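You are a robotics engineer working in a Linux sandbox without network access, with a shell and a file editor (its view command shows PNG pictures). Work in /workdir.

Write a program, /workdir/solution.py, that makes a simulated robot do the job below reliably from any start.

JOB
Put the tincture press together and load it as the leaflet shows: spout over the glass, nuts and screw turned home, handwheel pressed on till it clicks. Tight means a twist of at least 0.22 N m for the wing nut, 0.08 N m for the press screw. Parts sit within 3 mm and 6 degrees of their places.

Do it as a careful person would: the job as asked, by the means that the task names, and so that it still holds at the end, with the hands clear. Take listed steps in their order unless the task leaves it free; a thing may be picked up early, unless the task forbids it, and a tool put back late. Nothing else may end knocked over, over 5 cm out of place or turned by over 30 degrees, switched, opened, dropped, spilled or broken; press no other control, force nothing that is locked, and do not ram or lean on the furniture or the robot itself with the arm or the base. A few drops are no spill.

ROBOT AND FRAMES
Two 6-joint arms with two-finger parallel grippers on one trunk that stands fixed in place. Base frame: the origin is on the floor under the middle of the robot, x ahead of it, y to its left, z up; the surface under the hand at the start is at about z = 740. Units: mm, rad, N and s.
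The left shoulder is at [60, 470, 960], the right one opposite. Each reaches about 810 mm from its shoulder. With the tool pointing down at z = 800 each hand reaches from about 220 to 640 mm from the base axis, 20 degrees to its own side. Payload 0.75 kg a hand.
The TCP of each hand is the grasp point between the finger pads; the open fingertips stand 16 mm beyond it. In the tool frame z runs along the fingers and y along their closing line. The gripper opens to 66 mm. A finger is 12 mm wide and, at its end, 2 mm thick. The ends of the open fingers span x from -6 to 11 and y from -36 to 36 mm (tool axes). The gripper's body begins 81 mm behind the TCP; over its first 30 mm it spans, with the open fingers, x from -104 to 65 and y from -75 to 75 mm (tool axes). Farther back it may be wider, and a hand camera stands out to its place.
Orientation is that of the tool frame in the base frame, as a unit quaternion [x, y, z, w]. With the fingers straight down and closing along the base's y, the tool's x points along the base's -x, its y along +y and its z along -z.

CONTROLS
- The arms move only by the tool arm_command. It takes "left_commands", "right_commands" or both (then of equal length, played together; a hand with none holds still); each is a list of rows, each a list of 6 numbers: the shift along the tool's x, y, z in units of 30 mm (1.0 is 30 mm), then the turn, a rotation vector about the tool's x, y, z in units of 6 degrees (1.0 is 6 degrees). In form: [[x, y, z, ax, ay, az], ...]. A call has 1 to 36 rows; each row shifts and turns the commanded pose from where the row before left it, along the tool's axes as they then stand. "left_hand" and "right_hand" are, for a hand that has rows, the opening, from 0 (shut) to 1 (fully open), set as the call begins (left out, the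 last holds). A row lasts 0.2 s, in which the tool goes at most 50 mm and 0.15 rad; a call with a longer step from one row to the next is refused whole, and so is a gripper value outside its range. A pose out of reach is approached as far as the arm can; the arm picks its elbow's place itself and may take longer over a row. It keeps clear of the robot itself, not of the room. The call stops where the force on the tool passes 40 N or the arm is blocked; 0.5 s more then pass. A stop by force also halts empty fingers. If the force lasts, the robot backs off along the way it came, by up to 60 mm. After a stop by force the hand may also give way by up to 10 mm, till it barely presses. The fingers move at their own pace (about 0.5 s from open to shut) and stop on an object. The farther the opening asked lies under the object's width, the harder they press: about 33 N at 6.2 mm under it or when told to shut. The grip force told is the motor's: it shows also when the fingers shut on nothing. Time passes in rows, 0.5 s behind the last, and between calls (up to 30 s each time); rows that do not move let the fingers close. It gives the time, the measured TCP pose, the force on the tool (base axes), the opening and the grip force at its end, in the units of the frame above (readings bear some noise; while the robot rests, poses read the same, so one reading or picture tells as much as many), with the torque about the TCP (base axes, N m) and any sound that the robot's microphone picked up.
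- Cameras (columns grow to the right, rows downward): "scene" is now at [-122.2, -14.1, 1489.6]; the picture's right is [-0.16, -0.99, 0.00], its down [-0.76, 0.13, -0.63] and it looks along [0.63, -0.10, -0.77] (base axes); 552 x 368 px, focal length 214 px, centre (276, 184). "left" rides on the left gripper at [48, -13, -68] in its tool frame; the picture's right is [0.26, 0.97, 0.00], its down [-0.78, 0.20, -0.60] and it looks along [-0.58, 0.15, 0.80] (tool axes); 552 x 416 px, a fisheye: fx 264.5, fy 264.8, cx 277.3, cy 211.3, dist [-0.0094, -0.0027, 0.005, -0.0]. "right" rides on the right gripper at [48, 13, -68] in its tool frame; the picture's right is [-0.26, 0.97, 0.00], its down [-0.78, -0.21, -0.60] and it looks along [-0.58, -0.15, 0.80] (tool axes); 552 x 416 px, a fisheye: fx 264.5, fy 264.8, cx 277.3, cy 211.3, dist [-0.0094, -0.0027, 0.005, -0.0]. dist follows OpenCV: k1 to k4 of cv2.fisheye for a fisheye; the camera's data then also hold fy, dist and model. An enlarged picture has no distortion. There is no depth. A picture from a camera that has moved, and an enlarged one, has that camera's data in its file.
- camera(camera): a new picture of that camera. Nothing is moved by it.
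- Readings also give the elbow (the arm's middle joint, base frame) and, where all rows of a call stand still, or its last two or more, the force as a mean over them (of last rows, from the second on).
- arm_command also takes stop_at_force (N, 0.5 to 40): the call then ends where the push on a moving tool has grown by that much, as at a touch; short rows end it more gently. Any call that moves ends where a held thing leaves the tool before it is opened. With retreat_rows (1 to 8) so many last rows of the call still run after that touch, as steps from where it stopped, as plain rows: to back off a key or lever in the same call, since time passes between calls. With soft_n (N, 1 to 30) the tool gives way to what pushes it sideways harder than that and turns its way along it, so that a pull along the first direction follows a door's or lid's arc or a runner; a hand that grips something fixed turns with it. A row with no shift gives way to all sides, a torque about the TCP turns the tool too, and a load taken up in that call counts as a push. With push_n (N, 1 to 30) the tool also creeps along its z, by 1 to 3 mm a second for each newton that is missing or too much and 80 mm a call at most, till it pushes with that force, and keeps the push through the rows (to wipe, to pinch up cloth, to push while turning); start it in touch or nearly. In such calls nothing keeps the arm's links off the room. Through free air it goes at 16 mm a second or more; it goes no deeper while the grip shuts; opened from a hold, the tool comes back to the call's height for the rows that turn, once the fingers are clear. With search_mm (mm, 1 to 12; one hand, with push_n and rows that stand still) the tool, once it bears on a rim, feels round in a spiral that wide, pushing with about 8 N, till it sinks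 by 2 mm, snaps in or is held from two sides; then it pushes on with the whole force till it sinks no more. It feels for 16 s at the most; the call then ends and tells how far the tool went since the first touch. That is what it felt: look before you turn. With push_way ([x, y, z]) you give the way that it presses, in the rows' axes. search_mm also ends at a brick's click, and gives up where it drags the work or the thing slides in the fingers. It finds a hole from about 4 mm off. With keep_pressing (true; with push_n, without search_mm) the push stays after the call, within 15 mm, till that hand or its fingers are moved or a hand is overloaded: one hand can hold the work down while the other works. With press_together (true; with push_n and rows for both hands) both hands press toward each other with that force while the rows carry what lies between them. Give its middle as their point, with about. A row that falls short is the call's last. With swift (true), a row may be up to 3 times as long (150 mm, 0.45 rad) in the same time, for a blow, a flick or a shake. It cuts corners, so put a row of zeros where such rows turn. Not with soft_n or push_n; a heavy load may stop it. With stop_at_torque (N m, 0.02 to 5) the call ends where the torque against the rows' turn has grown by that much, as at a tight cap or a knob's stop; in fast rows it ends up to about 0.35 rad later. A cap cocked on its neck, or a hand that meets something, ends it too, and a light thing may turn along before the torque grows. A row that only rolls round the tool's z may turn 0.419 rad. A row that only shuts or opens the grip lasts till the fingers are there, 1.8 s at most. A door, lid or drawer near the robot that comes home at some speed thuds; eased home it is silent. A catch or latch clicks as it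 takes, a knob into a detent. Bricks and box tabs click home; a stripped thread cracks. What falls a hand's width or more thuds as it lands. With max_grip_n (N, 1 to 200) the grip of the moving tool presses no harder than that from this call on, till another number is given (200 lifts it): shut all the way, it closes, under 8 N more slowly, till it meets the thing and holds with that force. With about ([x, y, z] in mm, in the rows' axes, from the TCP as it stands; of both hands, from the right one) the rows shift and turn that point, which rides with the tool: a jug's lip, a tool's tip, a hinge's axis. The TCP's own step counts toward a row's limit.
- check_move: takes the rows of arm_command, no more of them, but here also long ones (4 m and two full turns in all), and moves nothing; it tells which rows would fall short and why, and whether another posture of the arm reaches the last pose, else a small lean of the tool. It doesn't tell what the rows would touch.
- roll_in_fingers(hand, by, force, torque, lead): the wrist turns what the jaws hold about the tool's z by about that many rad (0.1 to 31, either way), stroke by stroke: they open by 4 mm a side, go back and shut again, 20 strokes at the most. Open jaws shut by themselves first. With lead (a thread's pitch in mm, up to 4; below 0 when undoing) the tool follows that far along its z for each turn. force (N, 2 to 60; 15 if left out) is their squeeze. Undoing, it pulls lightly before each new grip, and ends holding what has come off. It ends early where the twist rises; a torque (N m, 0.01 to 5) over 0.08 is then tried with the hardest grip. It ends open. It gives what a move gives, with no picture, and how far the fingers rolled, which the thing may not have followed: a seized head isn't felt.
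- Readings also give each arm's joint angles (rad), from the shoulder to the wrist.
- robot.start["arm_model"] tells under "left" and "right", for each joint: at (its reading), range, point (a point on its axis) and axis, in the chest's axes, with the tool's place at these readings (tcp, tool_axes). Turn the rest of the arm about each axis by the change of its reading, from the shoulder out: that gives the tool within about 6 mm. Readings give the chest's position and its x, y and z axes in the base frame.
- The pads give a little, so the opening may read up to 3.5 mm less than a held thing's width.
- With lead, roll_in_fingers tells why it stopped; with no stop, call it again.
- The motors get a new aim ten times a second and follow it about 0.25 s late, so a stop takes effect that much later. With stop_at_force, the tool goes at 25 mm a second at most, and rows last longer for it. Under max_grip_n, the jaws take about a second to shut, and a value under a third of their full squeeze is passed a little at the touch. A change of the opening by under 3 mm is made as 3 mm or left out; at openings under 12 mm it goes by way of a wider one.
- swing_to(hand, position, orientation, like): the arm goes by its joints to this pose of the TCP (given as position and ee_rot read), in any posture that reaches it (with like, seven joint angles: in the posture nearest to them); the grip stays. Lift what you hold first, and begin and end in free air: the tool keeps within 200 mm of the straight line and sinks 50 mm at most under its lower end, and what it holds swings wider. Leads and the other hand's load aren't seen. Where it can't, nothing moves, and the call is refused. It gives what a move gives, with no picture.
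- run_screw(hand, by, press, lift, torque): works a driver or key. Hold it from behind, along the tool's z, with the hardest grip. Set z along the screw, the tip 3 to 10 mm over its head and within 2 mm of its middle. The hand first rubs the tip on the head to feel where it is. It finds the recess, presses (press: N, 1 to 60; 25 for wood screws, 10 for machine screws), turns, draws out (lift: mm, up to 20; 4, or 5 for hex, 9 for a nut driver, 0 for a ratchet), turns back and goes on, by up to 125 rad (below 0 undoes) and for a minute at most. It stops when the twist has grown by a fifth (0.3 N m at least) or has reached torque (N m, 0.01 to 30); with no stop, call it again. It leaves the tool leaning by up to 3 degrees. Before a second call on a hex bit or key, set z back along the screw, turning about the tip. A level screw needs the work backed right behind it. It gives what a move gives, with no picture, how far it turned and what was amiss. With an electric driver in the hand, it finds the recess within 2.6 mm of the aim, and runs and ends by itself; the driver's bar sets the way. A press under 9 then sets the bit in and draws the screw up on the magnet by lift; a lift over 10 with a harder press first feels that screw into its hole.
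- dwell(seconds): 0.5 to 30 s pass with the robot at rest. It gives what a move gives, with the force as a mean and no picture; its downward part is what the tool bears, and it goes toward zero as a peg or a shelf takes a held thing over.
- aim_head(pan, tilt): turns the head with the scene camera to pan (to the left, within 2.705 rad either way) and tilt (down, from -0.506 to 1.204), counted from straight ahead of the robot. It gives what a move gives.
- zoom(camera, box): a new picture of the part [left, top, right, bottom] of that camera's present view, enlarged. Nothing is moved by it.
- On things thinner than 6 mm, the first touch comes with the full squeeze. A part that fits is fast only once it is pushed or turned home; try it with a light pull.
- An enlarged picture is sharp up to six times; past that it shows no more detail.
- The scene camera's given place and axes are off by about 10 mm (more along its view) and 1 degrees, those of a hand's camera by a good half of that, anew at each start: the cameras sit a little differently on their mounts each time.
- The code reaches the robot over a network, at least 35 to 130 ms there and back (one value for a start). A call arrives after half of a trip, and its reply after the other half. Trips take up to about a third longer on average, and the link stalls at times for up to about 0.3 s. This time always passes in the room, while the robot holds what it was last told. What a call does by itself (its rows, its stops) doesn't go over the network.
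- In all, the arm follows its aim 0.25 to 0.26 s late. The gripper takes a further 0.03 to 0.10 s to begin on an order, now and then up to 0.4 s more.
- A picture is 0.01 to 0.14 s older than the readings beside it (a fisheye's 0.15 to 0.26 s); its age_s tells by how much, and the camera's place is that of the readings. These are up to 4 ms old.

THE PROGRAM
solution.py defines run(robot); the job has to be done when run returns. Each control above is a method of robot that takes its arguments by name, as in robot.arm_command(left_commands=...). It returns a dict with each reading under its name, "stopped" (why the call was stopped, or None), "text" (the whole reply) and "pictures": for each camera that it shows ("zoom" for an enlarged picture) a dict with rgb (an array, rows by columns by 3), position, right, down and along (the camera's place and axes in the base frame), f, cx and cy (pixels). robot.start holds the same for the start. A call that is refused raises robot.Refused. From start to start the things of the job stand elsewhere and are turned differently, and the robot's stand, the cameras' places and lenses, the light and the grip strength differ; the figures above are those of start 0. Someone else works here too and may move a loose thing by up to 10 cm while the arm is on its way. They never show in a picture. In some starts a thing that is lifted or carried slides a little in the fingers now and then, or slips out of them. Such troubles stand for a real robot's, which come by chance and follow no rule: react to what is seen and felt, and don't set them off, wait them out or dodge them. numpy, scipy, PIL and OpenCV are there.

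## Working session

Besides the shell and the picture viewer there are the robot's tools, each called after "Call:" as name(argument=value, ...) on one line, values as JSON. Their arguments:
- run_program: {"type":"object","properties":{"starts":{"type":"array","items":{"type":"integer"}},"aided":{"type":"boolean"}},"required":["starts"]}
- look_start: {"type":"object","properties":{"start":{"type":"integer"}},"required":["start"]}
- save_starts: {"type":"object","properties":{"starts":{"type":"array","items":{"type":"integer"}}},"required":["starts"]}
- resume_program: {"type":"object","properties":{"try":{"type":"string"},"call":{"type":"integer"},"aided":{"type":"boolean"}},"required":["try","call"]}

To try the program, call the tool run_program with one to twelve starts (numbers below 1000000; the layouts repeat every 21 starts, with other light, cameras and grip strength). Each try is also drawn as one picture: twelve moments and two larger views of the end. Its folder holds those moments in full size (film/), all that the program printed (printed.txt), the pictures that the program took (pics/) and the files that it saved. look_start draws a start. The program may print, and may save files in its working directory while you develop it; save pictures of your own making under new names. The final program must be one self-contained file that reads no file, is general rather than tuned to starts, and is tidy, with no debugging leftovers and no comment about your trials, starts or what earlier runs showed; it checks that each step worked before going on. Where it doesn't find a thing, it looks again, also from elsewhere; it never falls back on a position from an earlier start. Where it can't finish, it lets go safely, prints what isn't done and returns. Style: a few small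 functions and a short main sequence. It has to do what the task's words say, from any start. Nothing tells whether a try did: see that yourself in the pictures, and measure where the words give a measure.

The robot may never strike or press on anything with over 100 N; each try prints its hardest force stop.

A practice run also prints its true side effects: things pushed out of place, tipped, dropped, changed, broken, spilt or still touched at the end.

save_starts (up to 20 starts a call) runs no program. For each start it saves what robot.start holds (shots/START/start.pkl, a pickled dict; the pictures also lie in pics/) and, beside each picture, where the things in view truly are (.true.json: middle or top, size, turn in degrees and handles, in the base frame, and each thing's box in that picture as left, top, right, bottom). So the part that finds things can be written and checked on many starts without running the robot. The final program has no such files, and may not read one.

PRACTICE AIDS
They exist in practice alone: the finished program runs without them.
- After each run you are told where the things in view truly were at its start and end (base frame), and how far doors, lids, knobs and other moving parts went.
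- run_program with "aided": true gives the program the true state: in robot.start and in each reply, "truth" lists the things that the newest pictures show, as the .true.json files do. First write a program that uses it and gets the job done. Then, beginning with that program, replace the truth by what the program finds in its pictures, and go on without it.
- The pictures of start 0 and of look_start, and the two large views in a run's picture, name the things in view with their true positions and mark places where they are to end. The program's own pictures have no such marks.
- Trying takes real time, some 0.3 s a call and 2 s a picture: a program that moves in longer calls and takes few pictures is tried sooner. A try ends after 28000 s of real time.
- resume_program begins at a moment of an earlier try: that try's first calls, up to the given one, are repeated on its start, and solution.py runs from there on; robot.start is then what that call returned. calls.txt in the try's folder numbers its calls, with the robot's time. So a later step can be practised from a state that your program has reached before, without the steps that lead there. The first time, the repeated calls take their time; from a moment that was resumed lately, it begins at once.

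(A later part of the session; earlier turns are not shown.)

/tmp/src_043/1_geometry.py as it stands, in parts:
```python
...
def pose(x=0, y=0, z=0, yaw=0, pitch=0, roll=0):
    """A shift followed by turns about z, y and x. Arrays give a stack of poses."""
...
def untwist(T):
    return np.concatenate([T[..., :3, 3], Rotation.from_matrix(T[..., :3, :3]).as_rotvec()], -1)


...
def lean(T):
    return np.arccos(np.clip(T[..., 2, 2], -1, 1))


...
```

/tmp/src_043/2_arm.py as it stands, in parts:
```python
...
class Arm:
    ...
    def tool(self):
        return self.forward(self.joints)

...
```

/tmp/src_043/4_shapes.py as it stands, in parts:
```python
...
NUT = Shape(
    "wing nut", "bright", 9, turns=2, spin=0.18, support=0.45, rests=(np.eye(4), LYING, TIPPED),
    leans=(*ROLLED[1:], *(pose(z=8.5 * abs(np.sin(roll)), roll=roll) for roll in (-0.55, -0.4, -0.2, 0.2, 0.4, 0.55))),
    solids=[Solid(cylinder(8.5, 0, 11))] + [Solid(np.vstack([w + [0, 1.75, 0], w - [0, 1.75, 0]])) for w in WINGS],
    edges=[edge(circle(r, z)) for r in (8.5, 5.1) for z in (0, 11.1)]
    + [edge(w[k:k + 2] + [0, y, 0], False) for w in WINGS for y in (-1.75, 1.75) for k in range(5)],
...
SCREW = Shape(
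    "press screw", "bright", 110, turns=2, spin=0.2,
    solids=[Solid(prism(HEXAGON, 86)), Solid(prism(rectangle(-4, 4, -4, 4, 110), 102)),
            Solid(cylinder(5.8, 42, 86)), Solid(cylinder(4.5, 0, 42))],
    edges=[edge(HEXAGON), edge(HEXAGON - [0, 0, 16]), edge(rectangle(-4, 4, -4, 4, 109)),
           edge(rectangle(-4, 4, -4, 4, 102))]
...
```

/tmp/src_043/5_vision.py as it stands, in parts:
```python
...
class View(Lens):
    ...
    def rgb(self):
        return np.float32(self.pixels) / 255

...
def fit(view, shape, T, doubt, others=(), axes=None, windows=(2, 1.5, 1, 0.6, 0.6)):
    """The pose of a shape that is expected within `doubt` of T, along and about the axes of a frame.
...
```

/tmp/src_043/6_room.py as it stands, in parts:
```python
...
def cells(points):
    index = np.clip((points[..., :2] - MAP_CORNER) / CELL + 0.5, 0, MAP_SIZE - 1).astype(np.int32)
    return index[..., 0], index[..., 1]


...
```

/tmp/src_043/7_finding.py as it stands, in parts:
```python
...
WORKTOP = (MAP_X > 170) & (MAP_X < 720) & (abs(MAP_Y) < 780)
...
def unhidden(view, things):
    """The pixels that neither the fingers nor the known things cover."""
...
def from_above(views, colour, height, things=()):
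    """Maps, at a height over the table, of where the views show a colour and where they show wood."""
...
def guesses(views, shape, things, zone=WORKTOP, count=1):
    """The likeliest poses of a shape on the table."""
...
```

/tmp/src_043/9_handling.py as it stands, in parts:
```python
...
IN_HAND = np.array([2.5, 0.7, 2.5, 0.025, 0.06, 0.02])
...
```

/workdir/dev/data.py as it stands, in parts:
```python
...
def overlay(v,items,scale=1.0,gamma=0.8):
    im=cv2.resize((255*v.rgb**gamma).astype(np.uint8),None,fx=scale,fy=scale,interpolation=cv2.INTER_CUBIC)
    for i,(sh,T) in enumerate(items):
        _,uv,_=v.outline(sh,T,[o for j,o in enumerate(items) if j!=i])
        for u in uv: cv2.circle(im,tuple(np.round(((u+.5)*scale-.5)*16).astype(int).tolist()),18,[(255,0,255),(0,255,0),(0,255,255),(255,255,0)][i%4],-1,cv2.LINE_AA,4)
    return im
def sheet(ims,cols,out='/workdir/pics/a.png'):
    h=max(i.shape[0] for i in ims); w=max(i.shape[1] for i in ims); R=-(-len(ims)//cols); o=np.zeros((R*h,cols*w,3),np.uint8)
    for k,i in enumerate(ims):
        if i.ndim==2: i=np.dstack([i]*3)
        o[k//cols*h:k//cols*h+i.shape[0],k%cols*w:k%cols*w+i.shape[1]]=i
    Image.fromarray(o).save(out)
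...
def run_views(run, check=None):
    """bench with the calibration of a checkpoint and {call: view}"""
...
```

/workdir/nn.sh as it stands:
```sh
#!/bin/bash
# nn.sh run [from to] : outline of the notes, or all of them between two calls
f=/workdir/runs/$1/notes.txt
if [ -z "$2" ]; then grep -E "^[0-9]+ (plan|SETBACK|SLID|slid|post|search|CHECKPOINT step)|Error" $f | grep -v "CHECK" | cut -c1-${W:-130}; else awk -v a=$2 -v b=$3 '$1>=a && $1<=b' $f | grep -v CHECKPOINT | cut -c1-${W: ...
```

```bash
cd /workdir; for s in 70 71; do echo "=== $s"; ./nn.sh 043_start$s | awk '$1>700' | head -40; done; for s in 56 61 63 68 69 100; do echo "== $s"; grep SETBACK runs/043_start$s/notes.txt; done
```

```text
=== 70
827 plan press screw right [ 638.4 -107.1] goal [341.8 -41.6 892.2] cost 11+10+0 tilt 0.80
848 search [-19.5  11.9 -16.8] [-0.1  0.7  1. ] : [-15.0, 8.4, -66.8]
848 SETBACK the press screw does not go down
855 search [-1.6  3.1 31.7] [7.6 6.7 7.3] : [-3.0, -0.1, -1.4]
857 search [ 6.1  3.5 29.8] [4.1 3.3 9. ] : [4.8, 4.1, -1.1]
865 plan press screw right [ 642.3 -104.8] goal [340.8 -41.2 891.2] cost 14+10+0 tilt 0.78
868 SETBACK the press screw is not where it was
879 SETBACK the press screw cannot be found
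891 SETBACK the press screw cannot be found
901 SETBACK the press screw cannot be found
911 SETBACK the press screw cannot be found
924 SETBACK the press screw cannot be found
935 SETBACK the press screw cannot be found
950 SETBACK the press screw cannot be found
961 SETBACK the press screw cannot be found
=== 71
714 plan wing nut right [ 385.3 -361.8] goal [ 339.4 -110.   936.5] cost 1+1+0 tilt 0.00
853 plan press screw right [ 575.8 -289.8] goal [352.  -35.7 893.2] cost 2+2+0 tilt 0.20
856 SETBACK the press screw is not where it was
901 SETBACK the holder cannot be found
944 SETBACK the holder cannot be found
989 SETBACK the holder cannot be found
1033 SETBACK the holder cannot be found
1076 SETBACK the holder cannot be found
1120 SETBACK the holder cannot be found
1160 SETBACK the holder cannot be found
1207 SETBACK the holder cannot be found
1249 SETBACK the holder cannot be found
== 56
134 SETBACK the wing nut is not in the hand as it should be
144 SETBACK the left arm was stopped: out of reach
220 SETBACK the disc is not in the hand as it should be
== 61
96 SETBACK the fingers did not get round the wing nut
139 SETBACK the wing nut is not where it was
162 SETBACK the wing nut is not in the hand as it should be
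179 SETBACK the wing nut has slid in the hand
== 63
139 SETBACK the wing nut is not where it was
== 68
84 SETBACK the left arm was stopped: stopped in row 16 (left hand): the force on the tool passed its limit at 40 N (the readings are from after the stop); the commanded pose is now the measured one
== 69
724 SETBACK the wing nut is not where it was
== 100
448 SETBACK the sleeve is not where it was
```

```bash
cd /workdir; ./nn.sh 043_start70 827 868; echo; ./nn.sh 043_start71 0 330 | grep -vE "measure|pull|track|hand| at | off |depth"; cat dev/mv.py dev/lg.py
```

```text
827 measure wing nut right 0.72 [ -0.9   0.3  -0.    0.1  -0.1 -13.9] [70.4 69.8 44.8 42.4 41.2]
827 SITS wing nut [0.1 0.3 0.7 0. ] 0.3
827 SITS wing nut [0.1 0.3 0.7 0. ] 0.3
827 SITS press screw [303.8 130.1   0.3   0. ] -134.1
827 plan press screw right [ 638.4 -107.1] goal [341.8 -41.6 892.2] cost 11+10+0 tilt 0.80
830 measure press screw right 0.64 [-2.1 -0.   2.8 -0.1  0.3 -0.3] 
833 measure press screw right 0.77 [-0.3 -0.2 -0.5 -0.   0.   0. ] 
834 at [-1.   2.5 -0.9  0.1  0.2 -0. ] [ 0.8 -0.8  2.4]
837 hand press screw 0.77 gap 20.8 [-0.6 -0.2  0.2  1.2  0.4 -0.3]
839 hand press screw 0.71 gap 20.8 [-1.2 -1.2  3.4  0.1  9.   2.3]
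840 measure base right 0.58 [-0.2  0.3 -0.1 -0.1  0.   0.1] 
840 off [ 1.1 16.3 10.5  9.4 -2.1 -1. ]
844 hand press screw 0.57 gap 20.8 [-1.9 -1.7  4.2  0.7  8.8  3.1]
845 measure base right 0.72 [ 0.3 -0.4 -0.7 -0.3  0.1 -0.2] 
845 off [-0.3 -1.1  1.4 -0.5 -0.1 -0.8]
846 depth 53.3 [-0.7  0.4 56.3] [-0.7 -0.3  4.1]
847 depth 45.3 [-3.8  3.4 50. ] [1.8 1.4 5.7]
848 search [-19.5  11.9 -16.8] [-0.1  0.7  1. ] : [-15.0, 8.4, -66.8]
848 SETBACK the press screw does not go down
850 hand press screw 0.68 gap 20.8 [-0.1  0.  -0.7  0.6  0.3 -0.5]
853 depth 30.7 [ 0.1  1.6 32.4] [2.3 1.1 4.5]
854 depth 21.4 [ 1.1  3.  31.4] [-2.4 -2.7  8.2]
855 search [-1.6  3.1 31.7] [7.6 6.7 7.3] : [-3.0, -0.1, -1.4]
856 depth 20.7 [ 1.5 -0.2 31.4] [-2.6 -1.1 13.4]
857 search [ 6.1  3.5 29.8] [4.1 3.3 9. ] : [4.8, 4.1, -1.1]
865 SITS press screw [307.9  99.3   1.5   0. ] -103.3
865 plan press screw right [ 642.3 -104.8] goal [340.8 -41.2 891.2] cost 14+10+0 tilt 0.78
868 measure press screw right 0.07 [ 9.2  0.6  5.9 -0.   0.2  6.1] 
868 SETBACK the press screw is not where it was

44 sight [78.6 79.1 82.8 81.4 84.4 77.8 78.7 86.7 74.7 79.9]
44 sight [78.6 80.1 82.8 82.  84.6 78.2 78.6 87.6 75.  80.4]
44 sight [78.6 80.3 83.4 81.8 84.4 77.2 77.6 87.3 74.3 81.1]
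72 slide 238 ('l', '44+10', [-183.0, -10.0]) ('r', '41+9', [-165.0, -97.0]) [371.3 -46.7] turn -14 short -13
72 plan glass left [373.3 310.4]  [312.  32. 740.] cost 0+0+30 tilt 0.01
92 plan glass right [311.3  31.7] goal [ 502. -178.  740.] cost 1+0+3 tilt 0.01
111 plan pan left [564.6 224.4] goal [532. 252. 740.] cost 0+0+6 tilt 0.00
117 SETBACK the pan is not where it was
130 slide 249 ('l', '38+10', [-203.0, 50.0]) ('r', '40+12', [-135.0, -144.0]) [371.  -46.7] turn -14 short -14
130 plan pan left [640.4 186.5] goal [526. 284. 740.] cost 8+5+6 tilt 0.40
147 plan bundle right [330.2 -38.2] goal [ 362. -270.  740.] cost 0+0+0 tilt 0.00
165 plan plate right [ 387.5 -187.4] goal [ 424. -208.  740.] cost 0+0+0 tilt 0.00
187 plan draw right [ 664.5 -267.7] [ 600.6 -369.2] turn -0.50 cost 44 later 23 now inf
200 plan crossbar right [ 600.3 -370.6]  [358.   6. 740.] cost 18+5+35 tilt 0.41
219 plan crossbar left [357.    4.4] goal [394. 338. 740.] cost 0+1+10 tilt 0.00
238 plan wing nut left [443.3  13.4]  [309.2 106.6 748.5] cost 13+8+66 tilt 0.30
256 plan wing nut left [310.3 106.3] goal [306.  316.  743.3] cost 13+22+6 tilt 0.45
274 plan wing nut right [ 412.2 -372.3] goal [ 462.  -286.   741.7] cost 21+19+1 tilt 0.71
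282 SETBACK the fingers did not get round the wing nut
287 slide 150 ('l', '38+10', [-203.0, 50.0]) ('r', '40+12', [-135.0, -144.0]) [371.  -46.7] turn -14 short -14
287 plan wing nut right [ 411.8 -372.8] goal [ 386.  -364.   744.4] cost 19+31+2 tilt 0.30
316 post 13.6
# mv.py run:call,call run:call ... : pictures of several runs
from data import *
ims=[]; H=int(os.environ.get('H',300))
for arg in sys.argv[1:]:
    run,cs=arg.split(':'); b,get=run_views(run)
    for c in map(int,cs.split(',')):
        k=max(k for k in get.calls if k<=c); im=(255*get(k).rgb**float(os.environ.get('G',.8))).astype(np.uint8)
        im=im[:,(im.shape[1]-im.shape[0])//2:][:,:im.shape[0]] if os.environ.get('SQ','1')=='1' else im
        im=cv2.resize(im,None,fx=H/im.shape[0],fy=H/im.shape[0],interpolation=cv2.INTER_AREA); cv2.putText(im,'%s %d'%(run.split('start')[1],k),(4,16),0,.55,(255,255,0),1); ims.append(im)
sheet(ims,int(os.environ.get('C',5)))
# lg.py run from to : the calls in between
from data import *
run='/workdir/runs/'+sys.argv[1]
log=pickle.load(open(run+'/log.pkl','rb')); st=pickle.load(open(run+'/state.pkl','rb')); off=st['call']-(len(log)-1)
for i,(n,kw,o) in enumerate(log):
    if int(sys.argv[2])<=i+off<=int(sys.argv[3]) and n not in('zoom','camera','start'):
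        h='left' if 'left_commands' in kw else 'right'; rows=np.array(kw.get(h+'_commands',[[0]*6]))
        heard=[l for l in o['text'].splitlines() if 'heard' in l]
        print(i+off,h[0],len(rows),'path %.0f'%(30*norm(rows[:,:3],axis=1).sum()),{k:v for k,v in kw.items() if 'commands' not in k} or '','t',o['time'],np.array(o[h+'_position']),np.array(o[h+'_force']),o[h+'_finger_gap'],np.array(o[h+'_joint angles'])[[0,1,3,4,5,6]] if os.environ.get('Q') else '',(o['stopped'] or '')[:int(os.environ.get('W',90))],*heard)
```

View /workdir/runs/043_start71/film.png

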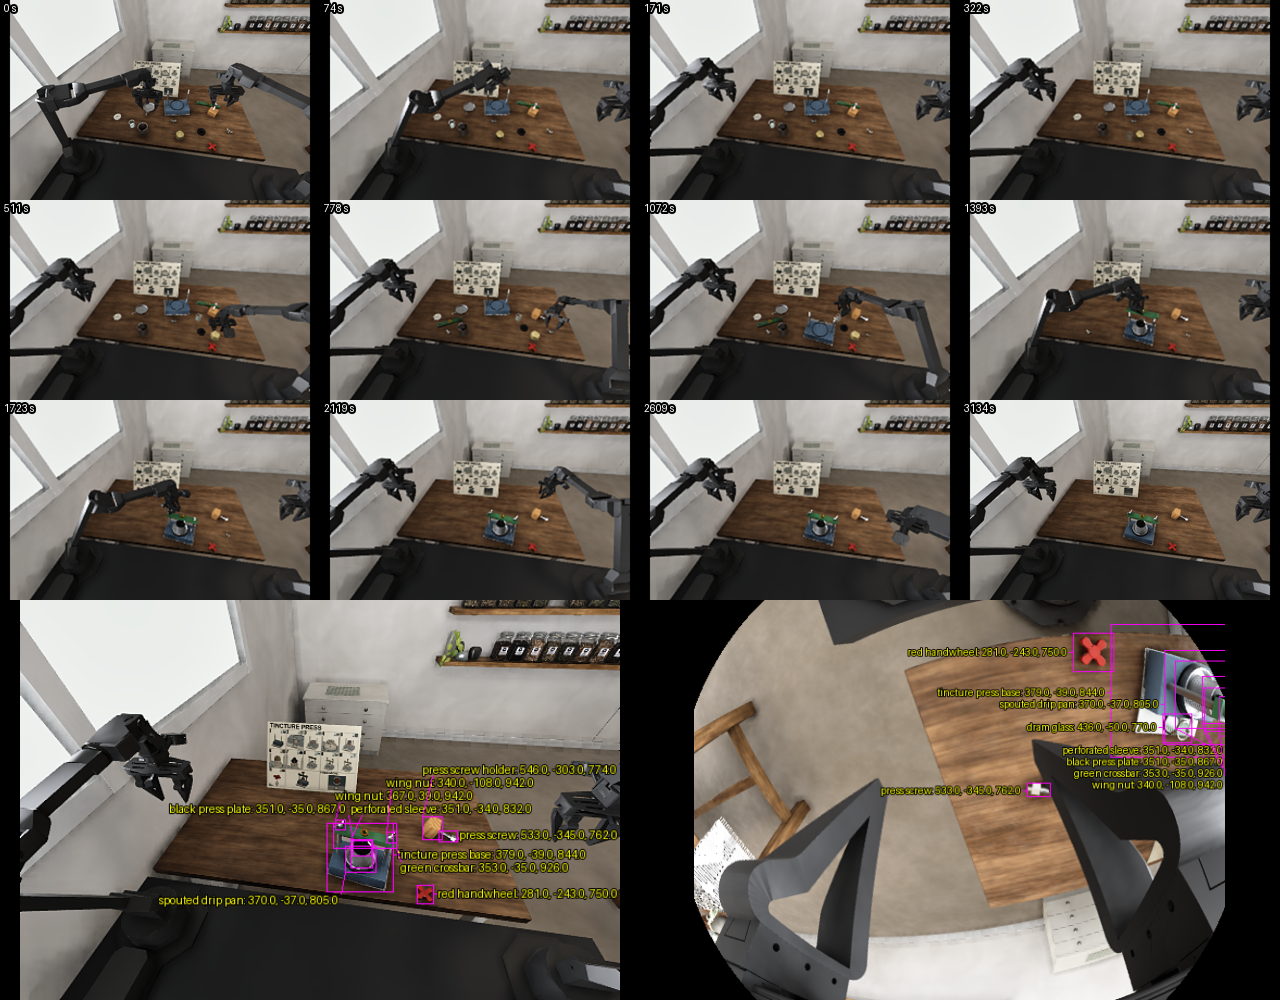

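```bash
cd /workdir; ./nn.sh 043_start71 185 222; cd dev; Q=1 python3 lg.py 043_start71 186 216; C=4 H=320 python3 mv.py 043_start71:191,193,199,203,205,207,210,213
```

```text
187 measure plate right 0.72 [ 2.3  0.1 -1.7 -0.   0.3 -0. ] 
187 plan draw right [ 664.5 -267.7] [ 600.6 -369.2] turn -0.50 cost 44 later 23 now inf
190 measure crossbar right 0.77 [-0.2  0.6 -1.2 -0.  -0.2 -0. ] 
193 measure crossbar right 0.72 [ 0.2  0.3 -0.4 -0.1 -0.2  0.2] 
194 at [-0.9  0.1 -1.   0.2 -0.1  0. ] [1.2 0.1 1.1]
200 measure crossbar right 0.82 [-1.3 -0.6 -0.  -0.1 -0.3 -6. ] 
200 plan crossbar right [ 600.3 -370.6]  [358.   6. 740.] cost 18+5+35 tilt 0.41
203 measure crossbar right 0.87 [ 0.2 -0.2 -0.5  0.7  0.1 -0.2] 
205 measure crossbar right 0.84 [ 0.5  0.2 -0.4  0.3 -0.   0. ] 
206 at [-3.1 -1.1 -1.9  0.2 -0.3 -0.3] [-2.  -1.1  4.3]
209 hand crossbar 0.75 gap 29.8 [ 2.9 -0.4  1.6 -0.2  0.4  0.2]
211 hand crossbar 0.77 gap 29.8 [ 2.6 -0.7  2.1 -0.1  0.5  0.3]
219 measure crossbar right 0.85 [-1.5  0.7  0.1 -0.   0.1 -0.1] 
219 plan crossbar left [357.    4.4] goal [394. 338. 740.] cost 0+1+10 tilt 0.00
186 r 7 path 54  t 557.7 [ 422.9 -205.6  817.2] [-0.6  1.1 -4. ] 46.4 [ 0.63  0.53  1.65 -0.    0.96 -1.91] 
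188 r 3 path 0 {'max_grip_n': 200, 'right_hand': 0.6060606060606061} t 562.2 [ 424.4 -203.9  819.6] [ 4.6  2.9 -2.9] 40.3 [ 0.63  0.53  1.65 -0.    0.96 -1.91] 
189 r 21 path 333  t 567.2 [ 663.9 -269.8  817.8] [-2.7  0.3  2.1] 40.3 [ 0.25  1.01  0.78  0.25  1.08 -0.63] 
191 r 11 path 40  t 570.4 [ 663.5 -267.8  784.1] [-2.2 -1.3  3.1] 40.3 [ 0.26  1.05  0.81  0.26  1.   -0.64] 
192 r 12 path 72  t 573.4 [ 664.7 -269.5  788.6] [ 1.3 -0.3  1.6] 40.3 [ 0.25  1.04  0.82  0.26  0.99 -0.65] 
194 r 4 path 12  t 575.1 [ 664.8 -269.2  775.6] [1.2 0.1 1.1] 40.3 [ 0.25  1.06  0.82  0.27  0.97 -0.66] 
195 r 3 path 0 {'max_grip_n': 200, 'right_hand': 0.0} t 576.6 [ 665.  -268.4  775.6] [ 1.4 -0.2  3.8] 22.6 [ 0.25  1.06  0.82  0.27  0.96 -0.67] 
196 r 28 path 141  t 582.8 [ 600.1 -371.8  775.1] [ 9.5  1.1 -5.7] 21.9 [ 0.15  0.72  1.51  0.15  0.57 -0.26] 
197 r 4 path 5  t 584.2 [ 600.1 -372.   775.1] [ 6.7  0.9 -4. ] 21.9 [ 0.15  0.72  1.51  0.15  0.56 -0.26] 
198 r 3 path 0 {'max_grip_n': 200, 'right_hand': 0.6060606060606061} t 586.0 [ 601.  -374.2  775.3] [ 7.2  1.1 -3. ] 39.8 [ 0.15  0.72  1.51  0.15  0.56 -0.26] 
199 r 7 path 52  t 588.0 [ 602.2 -372.8  822.6] [ 1.9  1.1 -3. ] 39.8 [ 0.15  0.63  1.49  0.14  0.67 -0.23] 
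201 r 3 path 0 {'max_grip_n': 200, 'right_hand': 0.8181818181818182} t 592.5 [ 603.3 -372.7  824.4] [ 5.7  0.8 -2.3] 53.9 [ 0.15  0.63  1.49  0.14  0.67 -0.24] 
202 r 8 path 36  t 594.9 [ 601.9 -374.2  809.1] [0.  1.  2.9] 53.9 [ 0.08  0.68  1.48  0.43  0.7  -0.92] 
204 r 10 path 36  t 598.0 [ 601.8 -373.9  788.2] [-0.5 -1.3  2.3] 53.9 [ 0.07  0.72  1.48  0.46  0.67 -0.94] 
206 r 6 path 24  t 600.2 [ 604.8 -373.1  765.1] [-2.  -1.1  4.3] 53.8 [ 0.08  0.78  1.46  0.48  0.64 -0.98] 
207 r 3 path 0 {'max_grip_n': 200, 'right_hand': 0.0} t 601.6 [ 604.7 -372.4  764.5] [-3.9 -1.5  3.4] 29.8 [ 0.08  0.78  1.46  0.48  0.64 -0.98] 
208 r 10 path 61  t 604.2 [ 599.1 -372.2  800.9] [ 1.3  0.8 -8.9] 29.8 [ 0.08  0.7   1.46  0.43  0.73 -0.92] 
210 r 22 path 673  t 610.6 [358.6   7.  787.8] [ 1.5  0.9 -0.1] 29.8 [ 0.92  0.76  1.4   0.42  0.71 -0.93] 
212 r 10 path 27  t 614.2 [360.8   4.7 773.1] [-1.2 -1.9  0.4] 29.8 [ 0.91  0.79  1.4   0.45  0.69 -0.96] 
213 r 12 path 65  t 617.2 [360.6   7.6 777.7] [1.  0.2 0.4] 29.8 [ 0.91  0.78  1.4   0.45  0.69 -0.96] 
214 r 12 path 62  t 620.2 [360.4   6.1 775.8] [0.4 1.3 0.2] 29.8 [ 0.91  0.79  1.4   0.45  0.69 -0.96] 
215 r 7 path 14  t 622.2 [359.8   6.1 765.1] [-3.9 -5.9  6.1] 29.8 [ 0.91  0.81  1.4   0.46  0.68 -0.97] 
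216 r 5 path 15  t 623.9 [359.6   6.1 765.1] [ 3.4  2.6 -4.5] 29.8 [ 0.91  0.81  1.4   0.46  0.68 -0.96] 
```

View /workdir/pics/a.png

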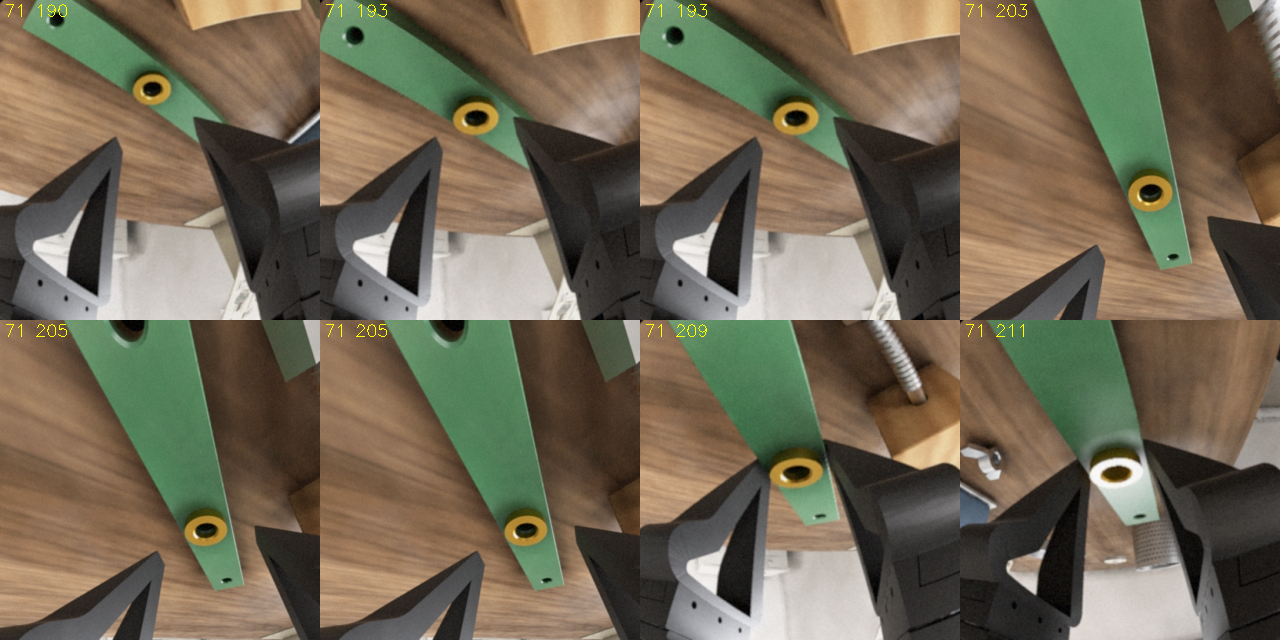

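```bash
cd /workdir/dev; cat > t60.py <<'E'
from data import *
b,get=run_views('043_start70','press screw held'); h=b.hold; arm=h.arm; ims=[]
print(h.grasp.tool.round(2), (inv(h.in_tool)@arm.camera)[:3,3])
for c in (837,839,844,850):
    v=get(c); pads=v.tool@pose(z=8); T0=v.tool@inv(h.grasp.tool)
    T,s=fit(v,SCREW,v.tool@h.in_tool,IN_HAND,axes=pads); print(c,'first',round(s,2),untwist(inv(v.tool)@T@h.grasp.tool)*DEG); ims.append(overlay(v,[(SCREW,T)],0.75))
    R=[]
    for sw in (0,-.3,.3):
        T,s=fit(v,SCREW,pads@pose(pitch=sw)@inv(pads)@T0,3*IN_HAND,axes=pads); print(c,sw,round(s,2),untwist(inv(v.tool)@T@h.grasp.tool)*DEG); R.append((s,T))
    ims.append(overlay(v,[(SCREW,max(R,key=lambda r:r[0])[1])],0.75))
sheet(ims,4)
E
python3 t60.py; python3 lg.py 043_start70 834 864
```

```text
[[  0.     1.    -0.     0.  ]
 [  0.7   -0.    -0.72   4.2 ]
 [ -0.72   0.    -0.7  104.96]
 [  0.     0.     0.     1.  ]] [ 16.19  73.19 111.89]
837 first 0.81 [-0.45 -0.06 -0.07  0.99  0.1  -0.75]
837 0 0.8 [-0.31  0.02 -0.35  1.05 -0.22 -0.8 ]
837 -0.3 0.74 [ 0.4   0.38 -1.89  1.73 -2.54 -0.83]
837 0.3 0.61 [-2.35 -1.25  4.59 -0.72  8.4   0.32]
839 first 0.67 [ 0.26  0.07 -0.98  1.43 -0.55 -0.06]
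839 0 0.69 [ 0.77  0.18 -1.73  1.96 -0.87  0.52]
839 -0.3 0.57 [ 1.6   0.88 -3.08  2.67 -7.5  -2.1 ]
839 0.3 0.68 [ 0.46 -0.05 -0.93  1.56  1.3   0.95]
844 first 0.65 [-0.3  -0.05 -0.06  1.   -0.08 -0.51]
844 0 0.66 [-0.02  0.16 -0.57  0.88 -0.41 -0.81]
844 -0.3 0.61 [ 0.13  0.15 -0.87  1.28 -0.91 -0.46]
844 0.3 0.67 [-0.22  0.06 -0.19  0.75  0.03 -0.8 ]
850 first 0.65 [-0.23 -0.08 -0.49  0.61  0.66 -0.3 ]
850 0 0.7 [-0.14 -0.01 -0.67  0.59  0.54 -0.38]
850 -0.3 0.68 [-0.11  0.02 -0.74  0.61  0.4  -0.42]
850 0.3 0.49 [-1.71 -1.05  3.47 -0.79  6.07  0.18]
834 r 6 path 29  t 2075.2 [ 632.8 -125.6  847. ] [ 0.8 -0.8  2.4] 43.9  
835 r 3 path 0 {'max_grip_n': 200, 'right_hand': 0.0} t 2076.6 [ 632.8 -125.8  845.4] [-2.1 -2.9  3.6] 20.8  
836 r 11 path 69  t 2079.4 [ 630.1 -125.8  886.1] [ 0.5  0.8 -5.3] 20.8  
838 r 31 path 490  t 2087.3 [ 339.8  -55.7 1062.6] [9.1 7.1 1.3] 20.8  
841 r 10 path 31  t 2091.5 [ 338.3  -58.6 1054.1] [1.6 0.  1.9] 20.8  
842 r 10 path 52  t 2094.1 [ 340.3  -57.2 1056.8] [ 0.2 -0.2  2.5] 20.8  
843 r 10 path 50  t 2096.7 [ 339.   -57.7 1055.2] [0.3 0.6 1.6] 20.8  
846 r 6 path 10  t 2099.9 [ 338.5  -57.3 1046.8] [-0.7 -0.3  4.1] 20.8  
847 r 5 path 8  t 2101.5 [ 335.4  -54.1 1040.9] [1.8 1.4 5.7] 20.8  
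848 r 5 path 0 {'push_n': 6, 'push_way': [0.8155871857787508, 0.04977728253379017, 0.5764891712227126], 'search_mm': 5} t 2115.5 [321.  -44.3 975.2] [-0.1  0.7  1. ] 20.8  stopped in row 5 (right hand): it sank and bears again, or is held from two sides; the com
849 r 35 path 679  t 2123.5 [ 628.4 -127.2  894.6] [1.1 1.6 1. ] 20.8  
851 r 11 path 43  t 2127.4 [ 631.4 -129.8  883.6] [-1.2 -1.4  0.1] 20.8  
852 r 12 path 67  t 2130.4 [ 632.2 -126.4  885.5] [ 0.4 -0.6  1.8] 20.8  
853 r 6 path 11  t 2132.2 [ 632.5 -125.8  876.5] [2.3 1.1 4.5] 20.8  
854 r 5 path 9  t 2133.8 [ 634.3 -125.   876.7] [-2.4 -2.7  8.2] 20.8  
855 r 5 path 0 {'push_n': 6, 'push_way': [0.7328681939094269, -0.013182816436404284, 0.6802429152198052], 'search_mm': 5} t 2150.6 [ 631.6 -125.4  875.5] [7.6 6.7 7.3] 20.8  
856 r 7 path 18  t 2152.7 [ 633.1 -125.1  875.4] [-2.6 -1.1 13.4] 20.8  
857 r 5 path 0 {'push_n': 6, 'push_way': [0.7317817964557427, -0.020000285658111107, 0.681245470406666], 'search_mm': 5} t 2169.5 [ 636.5 -120.3  873.9] [4.1 3.3 9. ] 20.8  
858 r 4 path 0  t 2170.9 [ 636.7 -120.1  873.9] [4.  2.8 8. ] 20.8  
859 r 3 path 0 {'max_grip_n': 200, 'right_hand': 0.6666666666666666} t 2172.3 [ 631.  -117.2  864.3] [1.7 1.4 2.1] 43.9  
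860 r 7 path 57  t 2174.3 [ 628.3 -115.6  895.2] [ 0.3  0.8 -3.8] 43.9  
861 l 3 path 0 {'max_grip_n': 200, 'left_hand': 1.0} t 2175.7 [ 271.1  472.7 1078.5] [ 0.6 -0.2  0.8] 66.0  
862 r 7 path 51  t 2177.7 [ 618.5 -110.3  872.1] [2.7 0.3 2.8] 43.9  
863 r 3 path 0 {'max_grip_n': 200, 'right_hand': 0.7863636363636364} t 2179.1 [ 618.4 -109.5  871.5] [ 0.2 -0.1  0.7] 51.8  
864 r 9 path 74  t 2181.5 [ 619.7 -108.   921. ] [ 0.8  0.8 -4. ] 51.8  
```

View /workdir/pics/a.png

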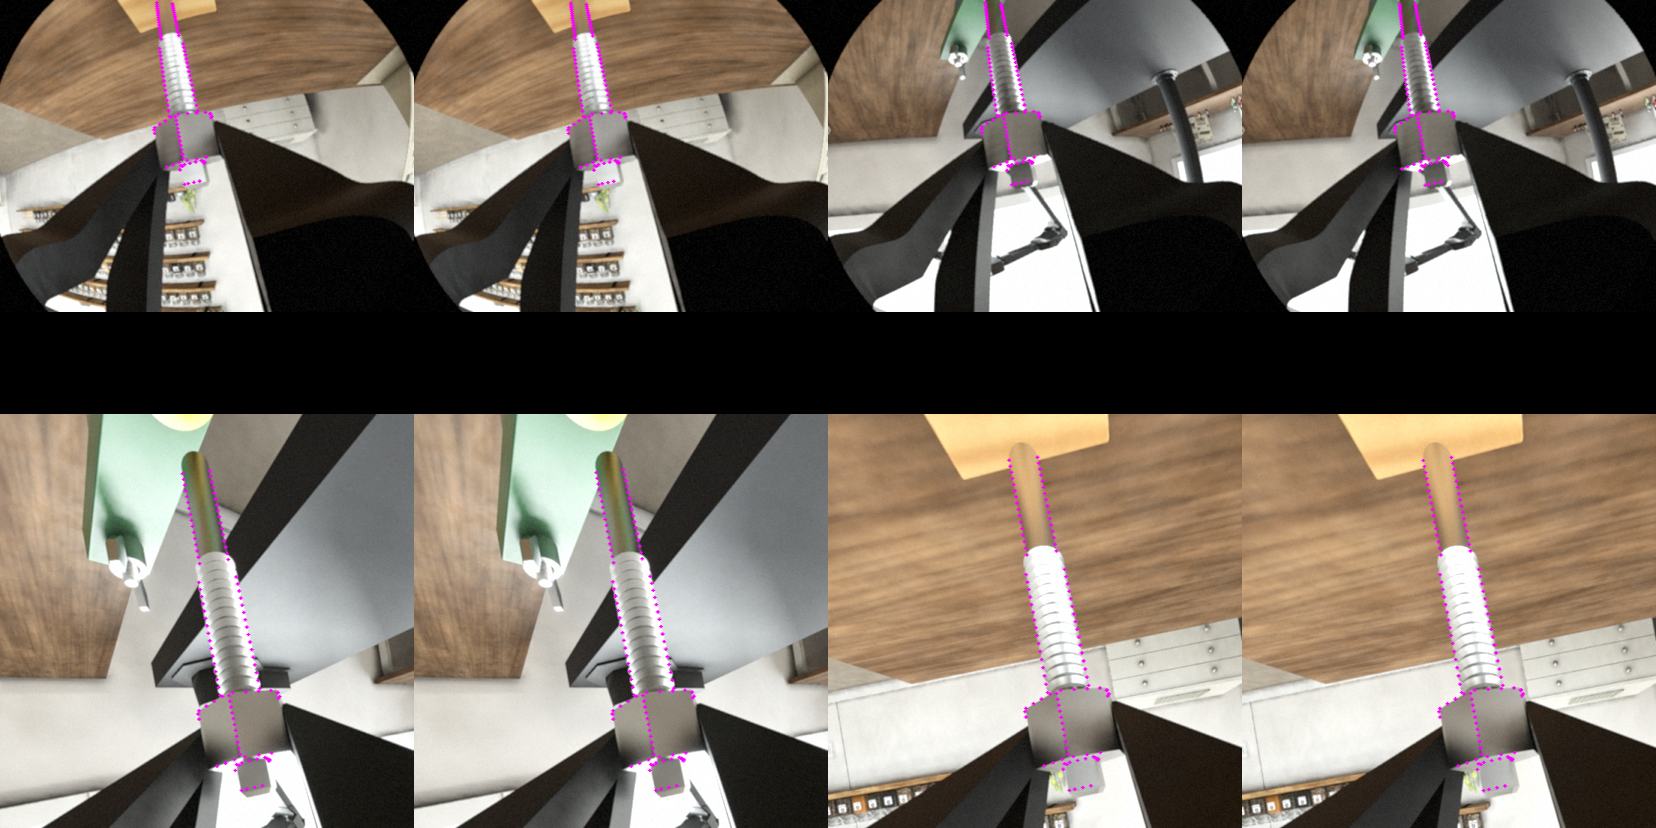

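```bash
cd /workdir; ./nn.sh 043_start65 108 166; ./nn.sh 043_start65 468 482;  ./nn.sh 043_start65 603 650; ./nn.sh 043_start65 936 950; cd dev; python3 lg.py 043_start65 146 163; C=5 H=300 python3 mv.py 043_start65:145,149,152,156,161,163,164,473,606,946
```

```text
110 measure plate left 0.79 [-0.5  1.1 -2.2 -0.1  0.1  0. ] 
110 plan wing nut right [ 359.  -126.4] goal [ 378.  -160.   743.3] cost 17+19+17 tilt 0.71
114 measure wing nut right 0.84 [ 0.8 -4.   0.1 -0.   0.8 -0.6] 
119 measure wing nut right 0.75 [ 0.2 -0.5 -0.6 -0.2 -0.3 -0.4] 
120 at [-3.9 -0.9 -6.   0.  -0.6  0.2] [ -8.7 -12.2  18.9]
120 SETBACK the fingers did not get round the wing nut
125 slide 191 ('l', '37+9', [-191.0, 38.0]) ('r', '48+11', [-138.0, -67.0]) [363.8  36. ] turn -12 short -9
125 plan wing nut right [ 359.7 -127.3] goal [ 350.  -194.   744.4] cost 9+28+17 tilt 0.10
128 measure wing nut right 0.94 [-0.5 -0.   0.  -0.  -0.6  0.1] 
132 measure wing nut right 0.95 [ 0.1 -0.  -0.1 -0.1 -0.   0. ] 
133 at [ 0.7 -0.4  0.1  0.2  0.2 -0.2] [1.2 0.5 1.6]
136 hand wing nut 0.96 gap 39.7 [ 1.8 -0.4 -0.6 -0.4  0.3  0.6]
139 hand wing nut 0.91 gap 39.7 [ 1.9 -0.3 -0.8 -0.2  0.5  0.8]
146 measure wing nut right 0.69 [ -0.6   0.6  -5.2 -31.7  -0.    0.8] [68.6 68.2 66.5 62.1 38.7]
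146 plan wing nut right [ 292.5 -149.1] goal [ 516.  -230.   744.4] cost 16+31+8 tilt 0.10
148 measure wing nut right 0.92 [ 2.3 -0.5  0.6 -0.1 -0.   0.4] 
152 measure wing nut right 0.93 [-0.1 -0.4  0.  -0.1 -0.   0.2] 
153 at [-0.2  0.6 -0.4 -0.2  0.2  0.2] [0.8 0.2 2.7]
156 hand wing nut 0.91 gap 39.1 [  2.2  -3.5  -0.8 -13.7   0.6  -1.9]
157 SETBACK the right arm was stopped: stopped in row 19 (right hand): the held thing left the tool; the commanded pose is now the measured one
164 measure wing nut right 0.83 [-27.4  -8.9   7.3 -88.4  19.1  19.2] [79.8 79.2 77.3 69.5 21. ]
164 measure wing nut right 0.81 [-0.   0.  -0.2  0.1 -0.1 -0.1] 
164 slide 186 ('l', '37+9', [-191.0, 38.0]) ('r', '41+14', [-138.0, -147.0]) [370.9 -46.6] turn -18 short -14
469 measure base right 0.86 [ 0.  -0.1  0.4 -0.3  0.1 -0. ] 
470 measure crossbar right 0.85 [ 3.2 -0.2  0.  -0.1  0.1 -0.3] 
470 SITS crossbar [0.1 0.1 0.2 0.1] 0.1
470 SITS crossbar [0.1 0.1 0.2 0.1] 0.1
470 SITS wing nut [ 77.4 186.2   0.3   0. ] -190.2
470 plan wing nut right [ 347.8 -190.7] goal [ 344.1 -113.6  938.6] cost 19+3+0 tilt 0.20
472 measure wing nut right 0.98 [ 1.3 -1.3 -0.9  0.2  0.1  0.9] 
474 measure wing nut right 0.75 [-0.3  0.7 -0.1  0.2 -0.   0.1] 
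475 at [ 0.4 -0.2 -0.3  0.  -0.   0.5] [-0.1 -0.1  2.4]
478 hand wing nut 0.73 gap 38.9 [ 0.8  0.  -1.9  0.4  0.8 -0.8]
480 hand wing nut 0.70 gap 38.9 [ 1.   0.   1.7  0.2  0.9 -0.6]
481 measure base right 0.81 [ 1.  -1.  -0.5 -0.1  0.1 -0.1] 
481 off [ 1.4  3.1 11.3  0.3 -0.  -0.4]
603 measure wing nut right 0.72 [ -0.3   0.8   0.6   0.3   0.  153.2] [70.  69.4 43.7 41.  40.7]
603 SITS wing nut [1.  1.3 0.6 0. ] 1.3
603 SITS wing nut [1.  1.3 0.6 0. ] 1.3
603 SITS wing nut [227.8 186.7   0.4   0. ] -190.7
603 plan wing nut right [ 349.3 -190.4] goal [357.9  37.4 938. ] cost 6+7+0 tilt 0.40
606 measure wing nut right 0.18 [11.2 19.  -0.5  0.2 -0.  -4.5] 
606 SETBACK the wing nut is not where it was
613 measure wing nut right 0.25 [  9.6  30.5  13.7  57.2 119.8  53.3] [21.9 21.5 20.6 19.5 19.2]
619 measure wing nut right 0.31 [ -13.9   -8.    14.9 -121.4   -1.1   -0.6] [29.6 29.4 28.5 26.5 26.5]
621 measure wing nut right 0.32 [  -8.4   -5.3   16.8 -121.6   -0.8   -0.5] [31.4 28.7 28.3 28.3 27. ]
641 measure wing nut right 0.27 [  28.7    3.2   11.9  -11.5 -131.3   34.8] [25.5 24.7 23.1 22.8 21.9]
643 measure wing nut right 0.42 [ 18.2  -4.5  17.7  -1.3 156.3  88.4] [38.5 36.6 34.2 31.1 30.6]
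645 measure wing nut right 0.38 [   2.9   -4.8   18.  -121.5   -1.8   -1. ] [37.6 37.  35.9 34.6 34.1]
647 measure wing nut right 0.36 [-0.3  6.3  0.  -0.5  0.  -1. ] [35.2 35.2 35.2 35.1 35.1]
647 SETBACK the wing nut cannot be found
936 measure wing nut right 0.30 [  -4.9  -16.2   -0.2 -110.3   58.    32.5] [29.4 29.1 28.5 27.9 26.3]
938 measure wing nut right 0.39 [  4.3  -4.4  18.8  -2.8 156.3  87.2] [37.6 37.  33.7 32.7 31.2]
940 measure wing nut right 0.41 [ -18.9  -22.1  -11.8 -113.9   47.9   26.8] [30.  29.9 25.8 25.8 24.5]
940 SETBACK the wing nut cannot be found
947 measure wing nut right 0.84 [ 27.8  21.8  14.6  32.2 143.7  79.6] [28.4 28.3 24.7 22.8 21.7]
947 measure wing nut right 0.88 [-0.1 -0.  -0.  -0.3  0.3  0.1] 
947 SITS wing nut [188.6 171.9 121.2   0. ] -175.9
947 SETBACK no hand can take the wing nut there
147 r 14 path 126  t 480.2 [ 286.9 -164.7  808.3] [-0.2  1.3  3.1] 53.6  
149 r 9 path 34  t 483.0 [ 289.1 -163.9  779.6] [ 0.7 -1.9  2.2] 53.6  
150 r 10 path 48  t 485.6 [ 290.9 -161.2  781.1] [1.8 0.1 2.3] 53.6  
151 r 10 path 46  t 488.2 [ 291.  -163.2  780.6] [1.6 0.6 2.4] 53.6  
153 r 5 path 18  t 490.3 [ 290.9 -163.3  762.3] [0.8 0.2 2.7] 53.6  
154 r 3 path 0 {'max_grip_n': 6, 'right_hand': 0.0} t 492.5 [ 288.8 -163.7  760.6] [ 0.2 -1.   2.2] 39.1  
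155 r 10 path 58  t 495.1 [ 289.7 -162.1  806.6] [-0.6 -1.2 -4.3] 39.1  
157 r 35 path 298  t 501.2 [ 398.4 -177.6  811.3] [ 1.  -0.1  0.4] 10.7  stopped in row 19 (right hand): the held thing left the tool; the commanded pose is now th
158 l 3 path 0 {'max_grip_n': 200, 'left_hand': 1.0} t 502.4 [ 271.5  471.5 1083. ] [-0.5 -0.8  0.1] 66.1  
159 r 4 path 0  t 503.8 [ 398.2 -177.7  811.3] [-1.5 -0.6  0.3] 0.0  
160 r 3 path 0 {'max_grip_n': 200, 'right_hand': 0.2833333333333333} t 505.1 [ 398.5 -177.7  811.2] [-1.4  0.9 -0.4] 19.1  
161 r 8 path 57  t 507.3 [ 397.4 -177.5  858.6] [-1.6  0.1 -5. ] 19.1  
162 r 3 path 0 {'max_grip_n': 200, 'right_hand': 1.0} t 508.9 [ 397.8 -177.1  860.4] [-0.5 -1.5 -2.8] 66.1  
163 r 20 path 70  t 514.1 [ 372.8 -172.7  873.3] [-4.  -4.8  0.6] 66.1  
```

View /workdir/pics/a.png

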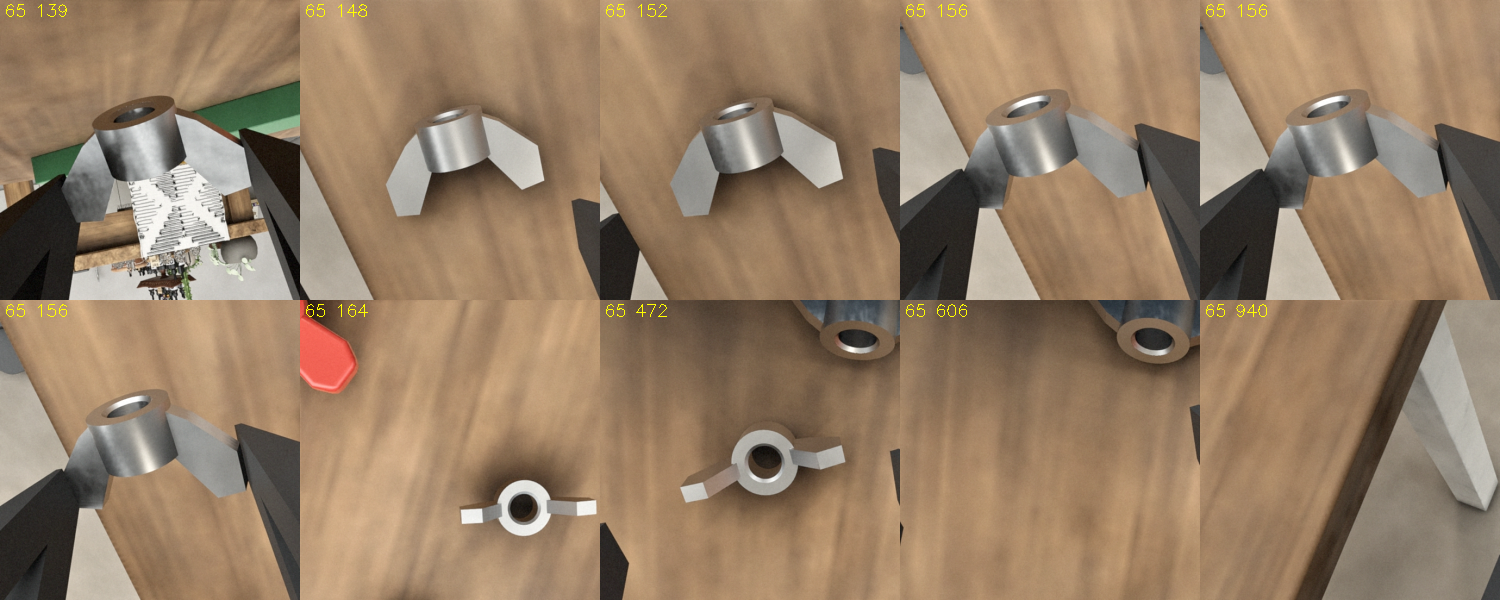

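```bash
cd /workdir/dev; cat > t61.py <<'E'
from data import *
b,get=run_views('043_start65'); print([c for c in get.calls if 606<=c<=650])
nut=[p for p in b.parts if p.shape is NUT and not p.mounted][0]
cs=[c for c in get.calls if 607<=c<=612][:2]; views=[get(c) for c in cs]
things=b.things(nut)
col,wood=from_above(views,'bright',9,things)
for T in guesses(views,NUT,things,WORKTOP&(b.beyond<120),4): print(T[:3,3],lean(T))
i,j=cells(np.array([368.,-146]))
crop=lambda m: cv2.resize((255*m[i-60:i+60,j-60:j+60]).clip(0,255).astype(np.uint8),None,fx=3.4,fy=3.4,interpolation=0)
ims=[overlay(v,[(NUT,nut.pose)]) for v in views]+[(255*unhidden(v,things)*v.rgb.mean(2)**.7).astype(np.uint8) for v in views]+[crop(col),crop(wood)]
sheet(ims,3)
E
python3 t61.py; cd ..; ./nn.sh 043_start67 286 312
```

```text
[606, 613, 615, 617, 619, 621, 624, 626, 628, 630, 633, 635, 637, 639, 641, 643, 645, 647]
286 measure base left 0.92 [ 0.6  0.1  0.1  0.  -0.1 -0.4] 
287 measure glass left 0.88 [-0.1 -0.2  0.4  0.3  0.2 -0. ] 
287 SITS glass [1.  0.4 0.4 0. ] 0.4
287 SITS glass [1.  0.4 0.4 0. ] 0.4
287 SITS pan [284.9  50.2   0.4  95.2] -54.2
287 plan pan left [507.2 336.4] goal [356.6  94.8 797.6] cost 4+5+0 tilt 0.00
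290 measure pan left 0.01 [-0.2 -0.8  0.3 -0.   0.   0. ] 
290 SETBACK the pan is not where it was
297 measure pan left 0.06 [ 0.3 -0.4 -0.3 -0.   0.   1.1] 
303 measure pan left 0.84 [-1.6  0.4  1.  -0.2  0.   0.8] 
303 measure pan left 0.83 [-0.  -0.  -0.  -0.2  0.   0. ] 
303 SITS pan [232.9  51.8   0.7  83.7] -55.8
303 plan pan left [532.1 247.7] goal [356.6  94.8 797.6] cost 21+5+0 tilt 0.01
306 measure pan left 0.88 [-0.4  0.6 -0.2 -0.   0.   1. ] 
310 measure pan left 0.83 [-0.  -0.2 -0.3  0.2 -0.2  0.4] 
311 at [-1.3 -0.1 -1.1 -0.3 -0.   0.4] [-2.4  0.1  1.5]
```

View /workdir/pics/a.png

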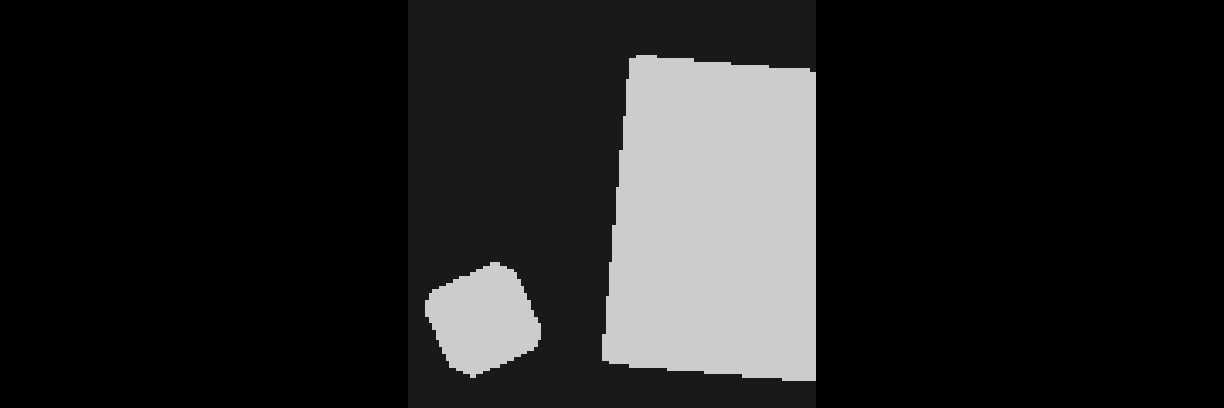

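```bash
cd /workdir/dev; sed -i 's/607<=c<=612/615<=c<=617/' t61.py; python3 t61.py; C=4 H=300 python3 mv.py 043_start67:290,303,306,310,316,327,349,364; cp ../pics/a.png ../pics/b.png; python3 t61.py >/dev/null
```

```text
[606, 613, 615, 617, 619, 621, 624, 626, 628, 630, 633, 635, 637, 639, 641, 643, 645, 647]
[ 330.   -463.38  753.  ] 2.1207963267948964
[ 232.62 -372.    753.  ] 2.1207963267948964
[ 232.62 -296.    753.  ] 2.1207963267948964
[ 232.62 -328.    753.  ] 2.1207963267948964
```

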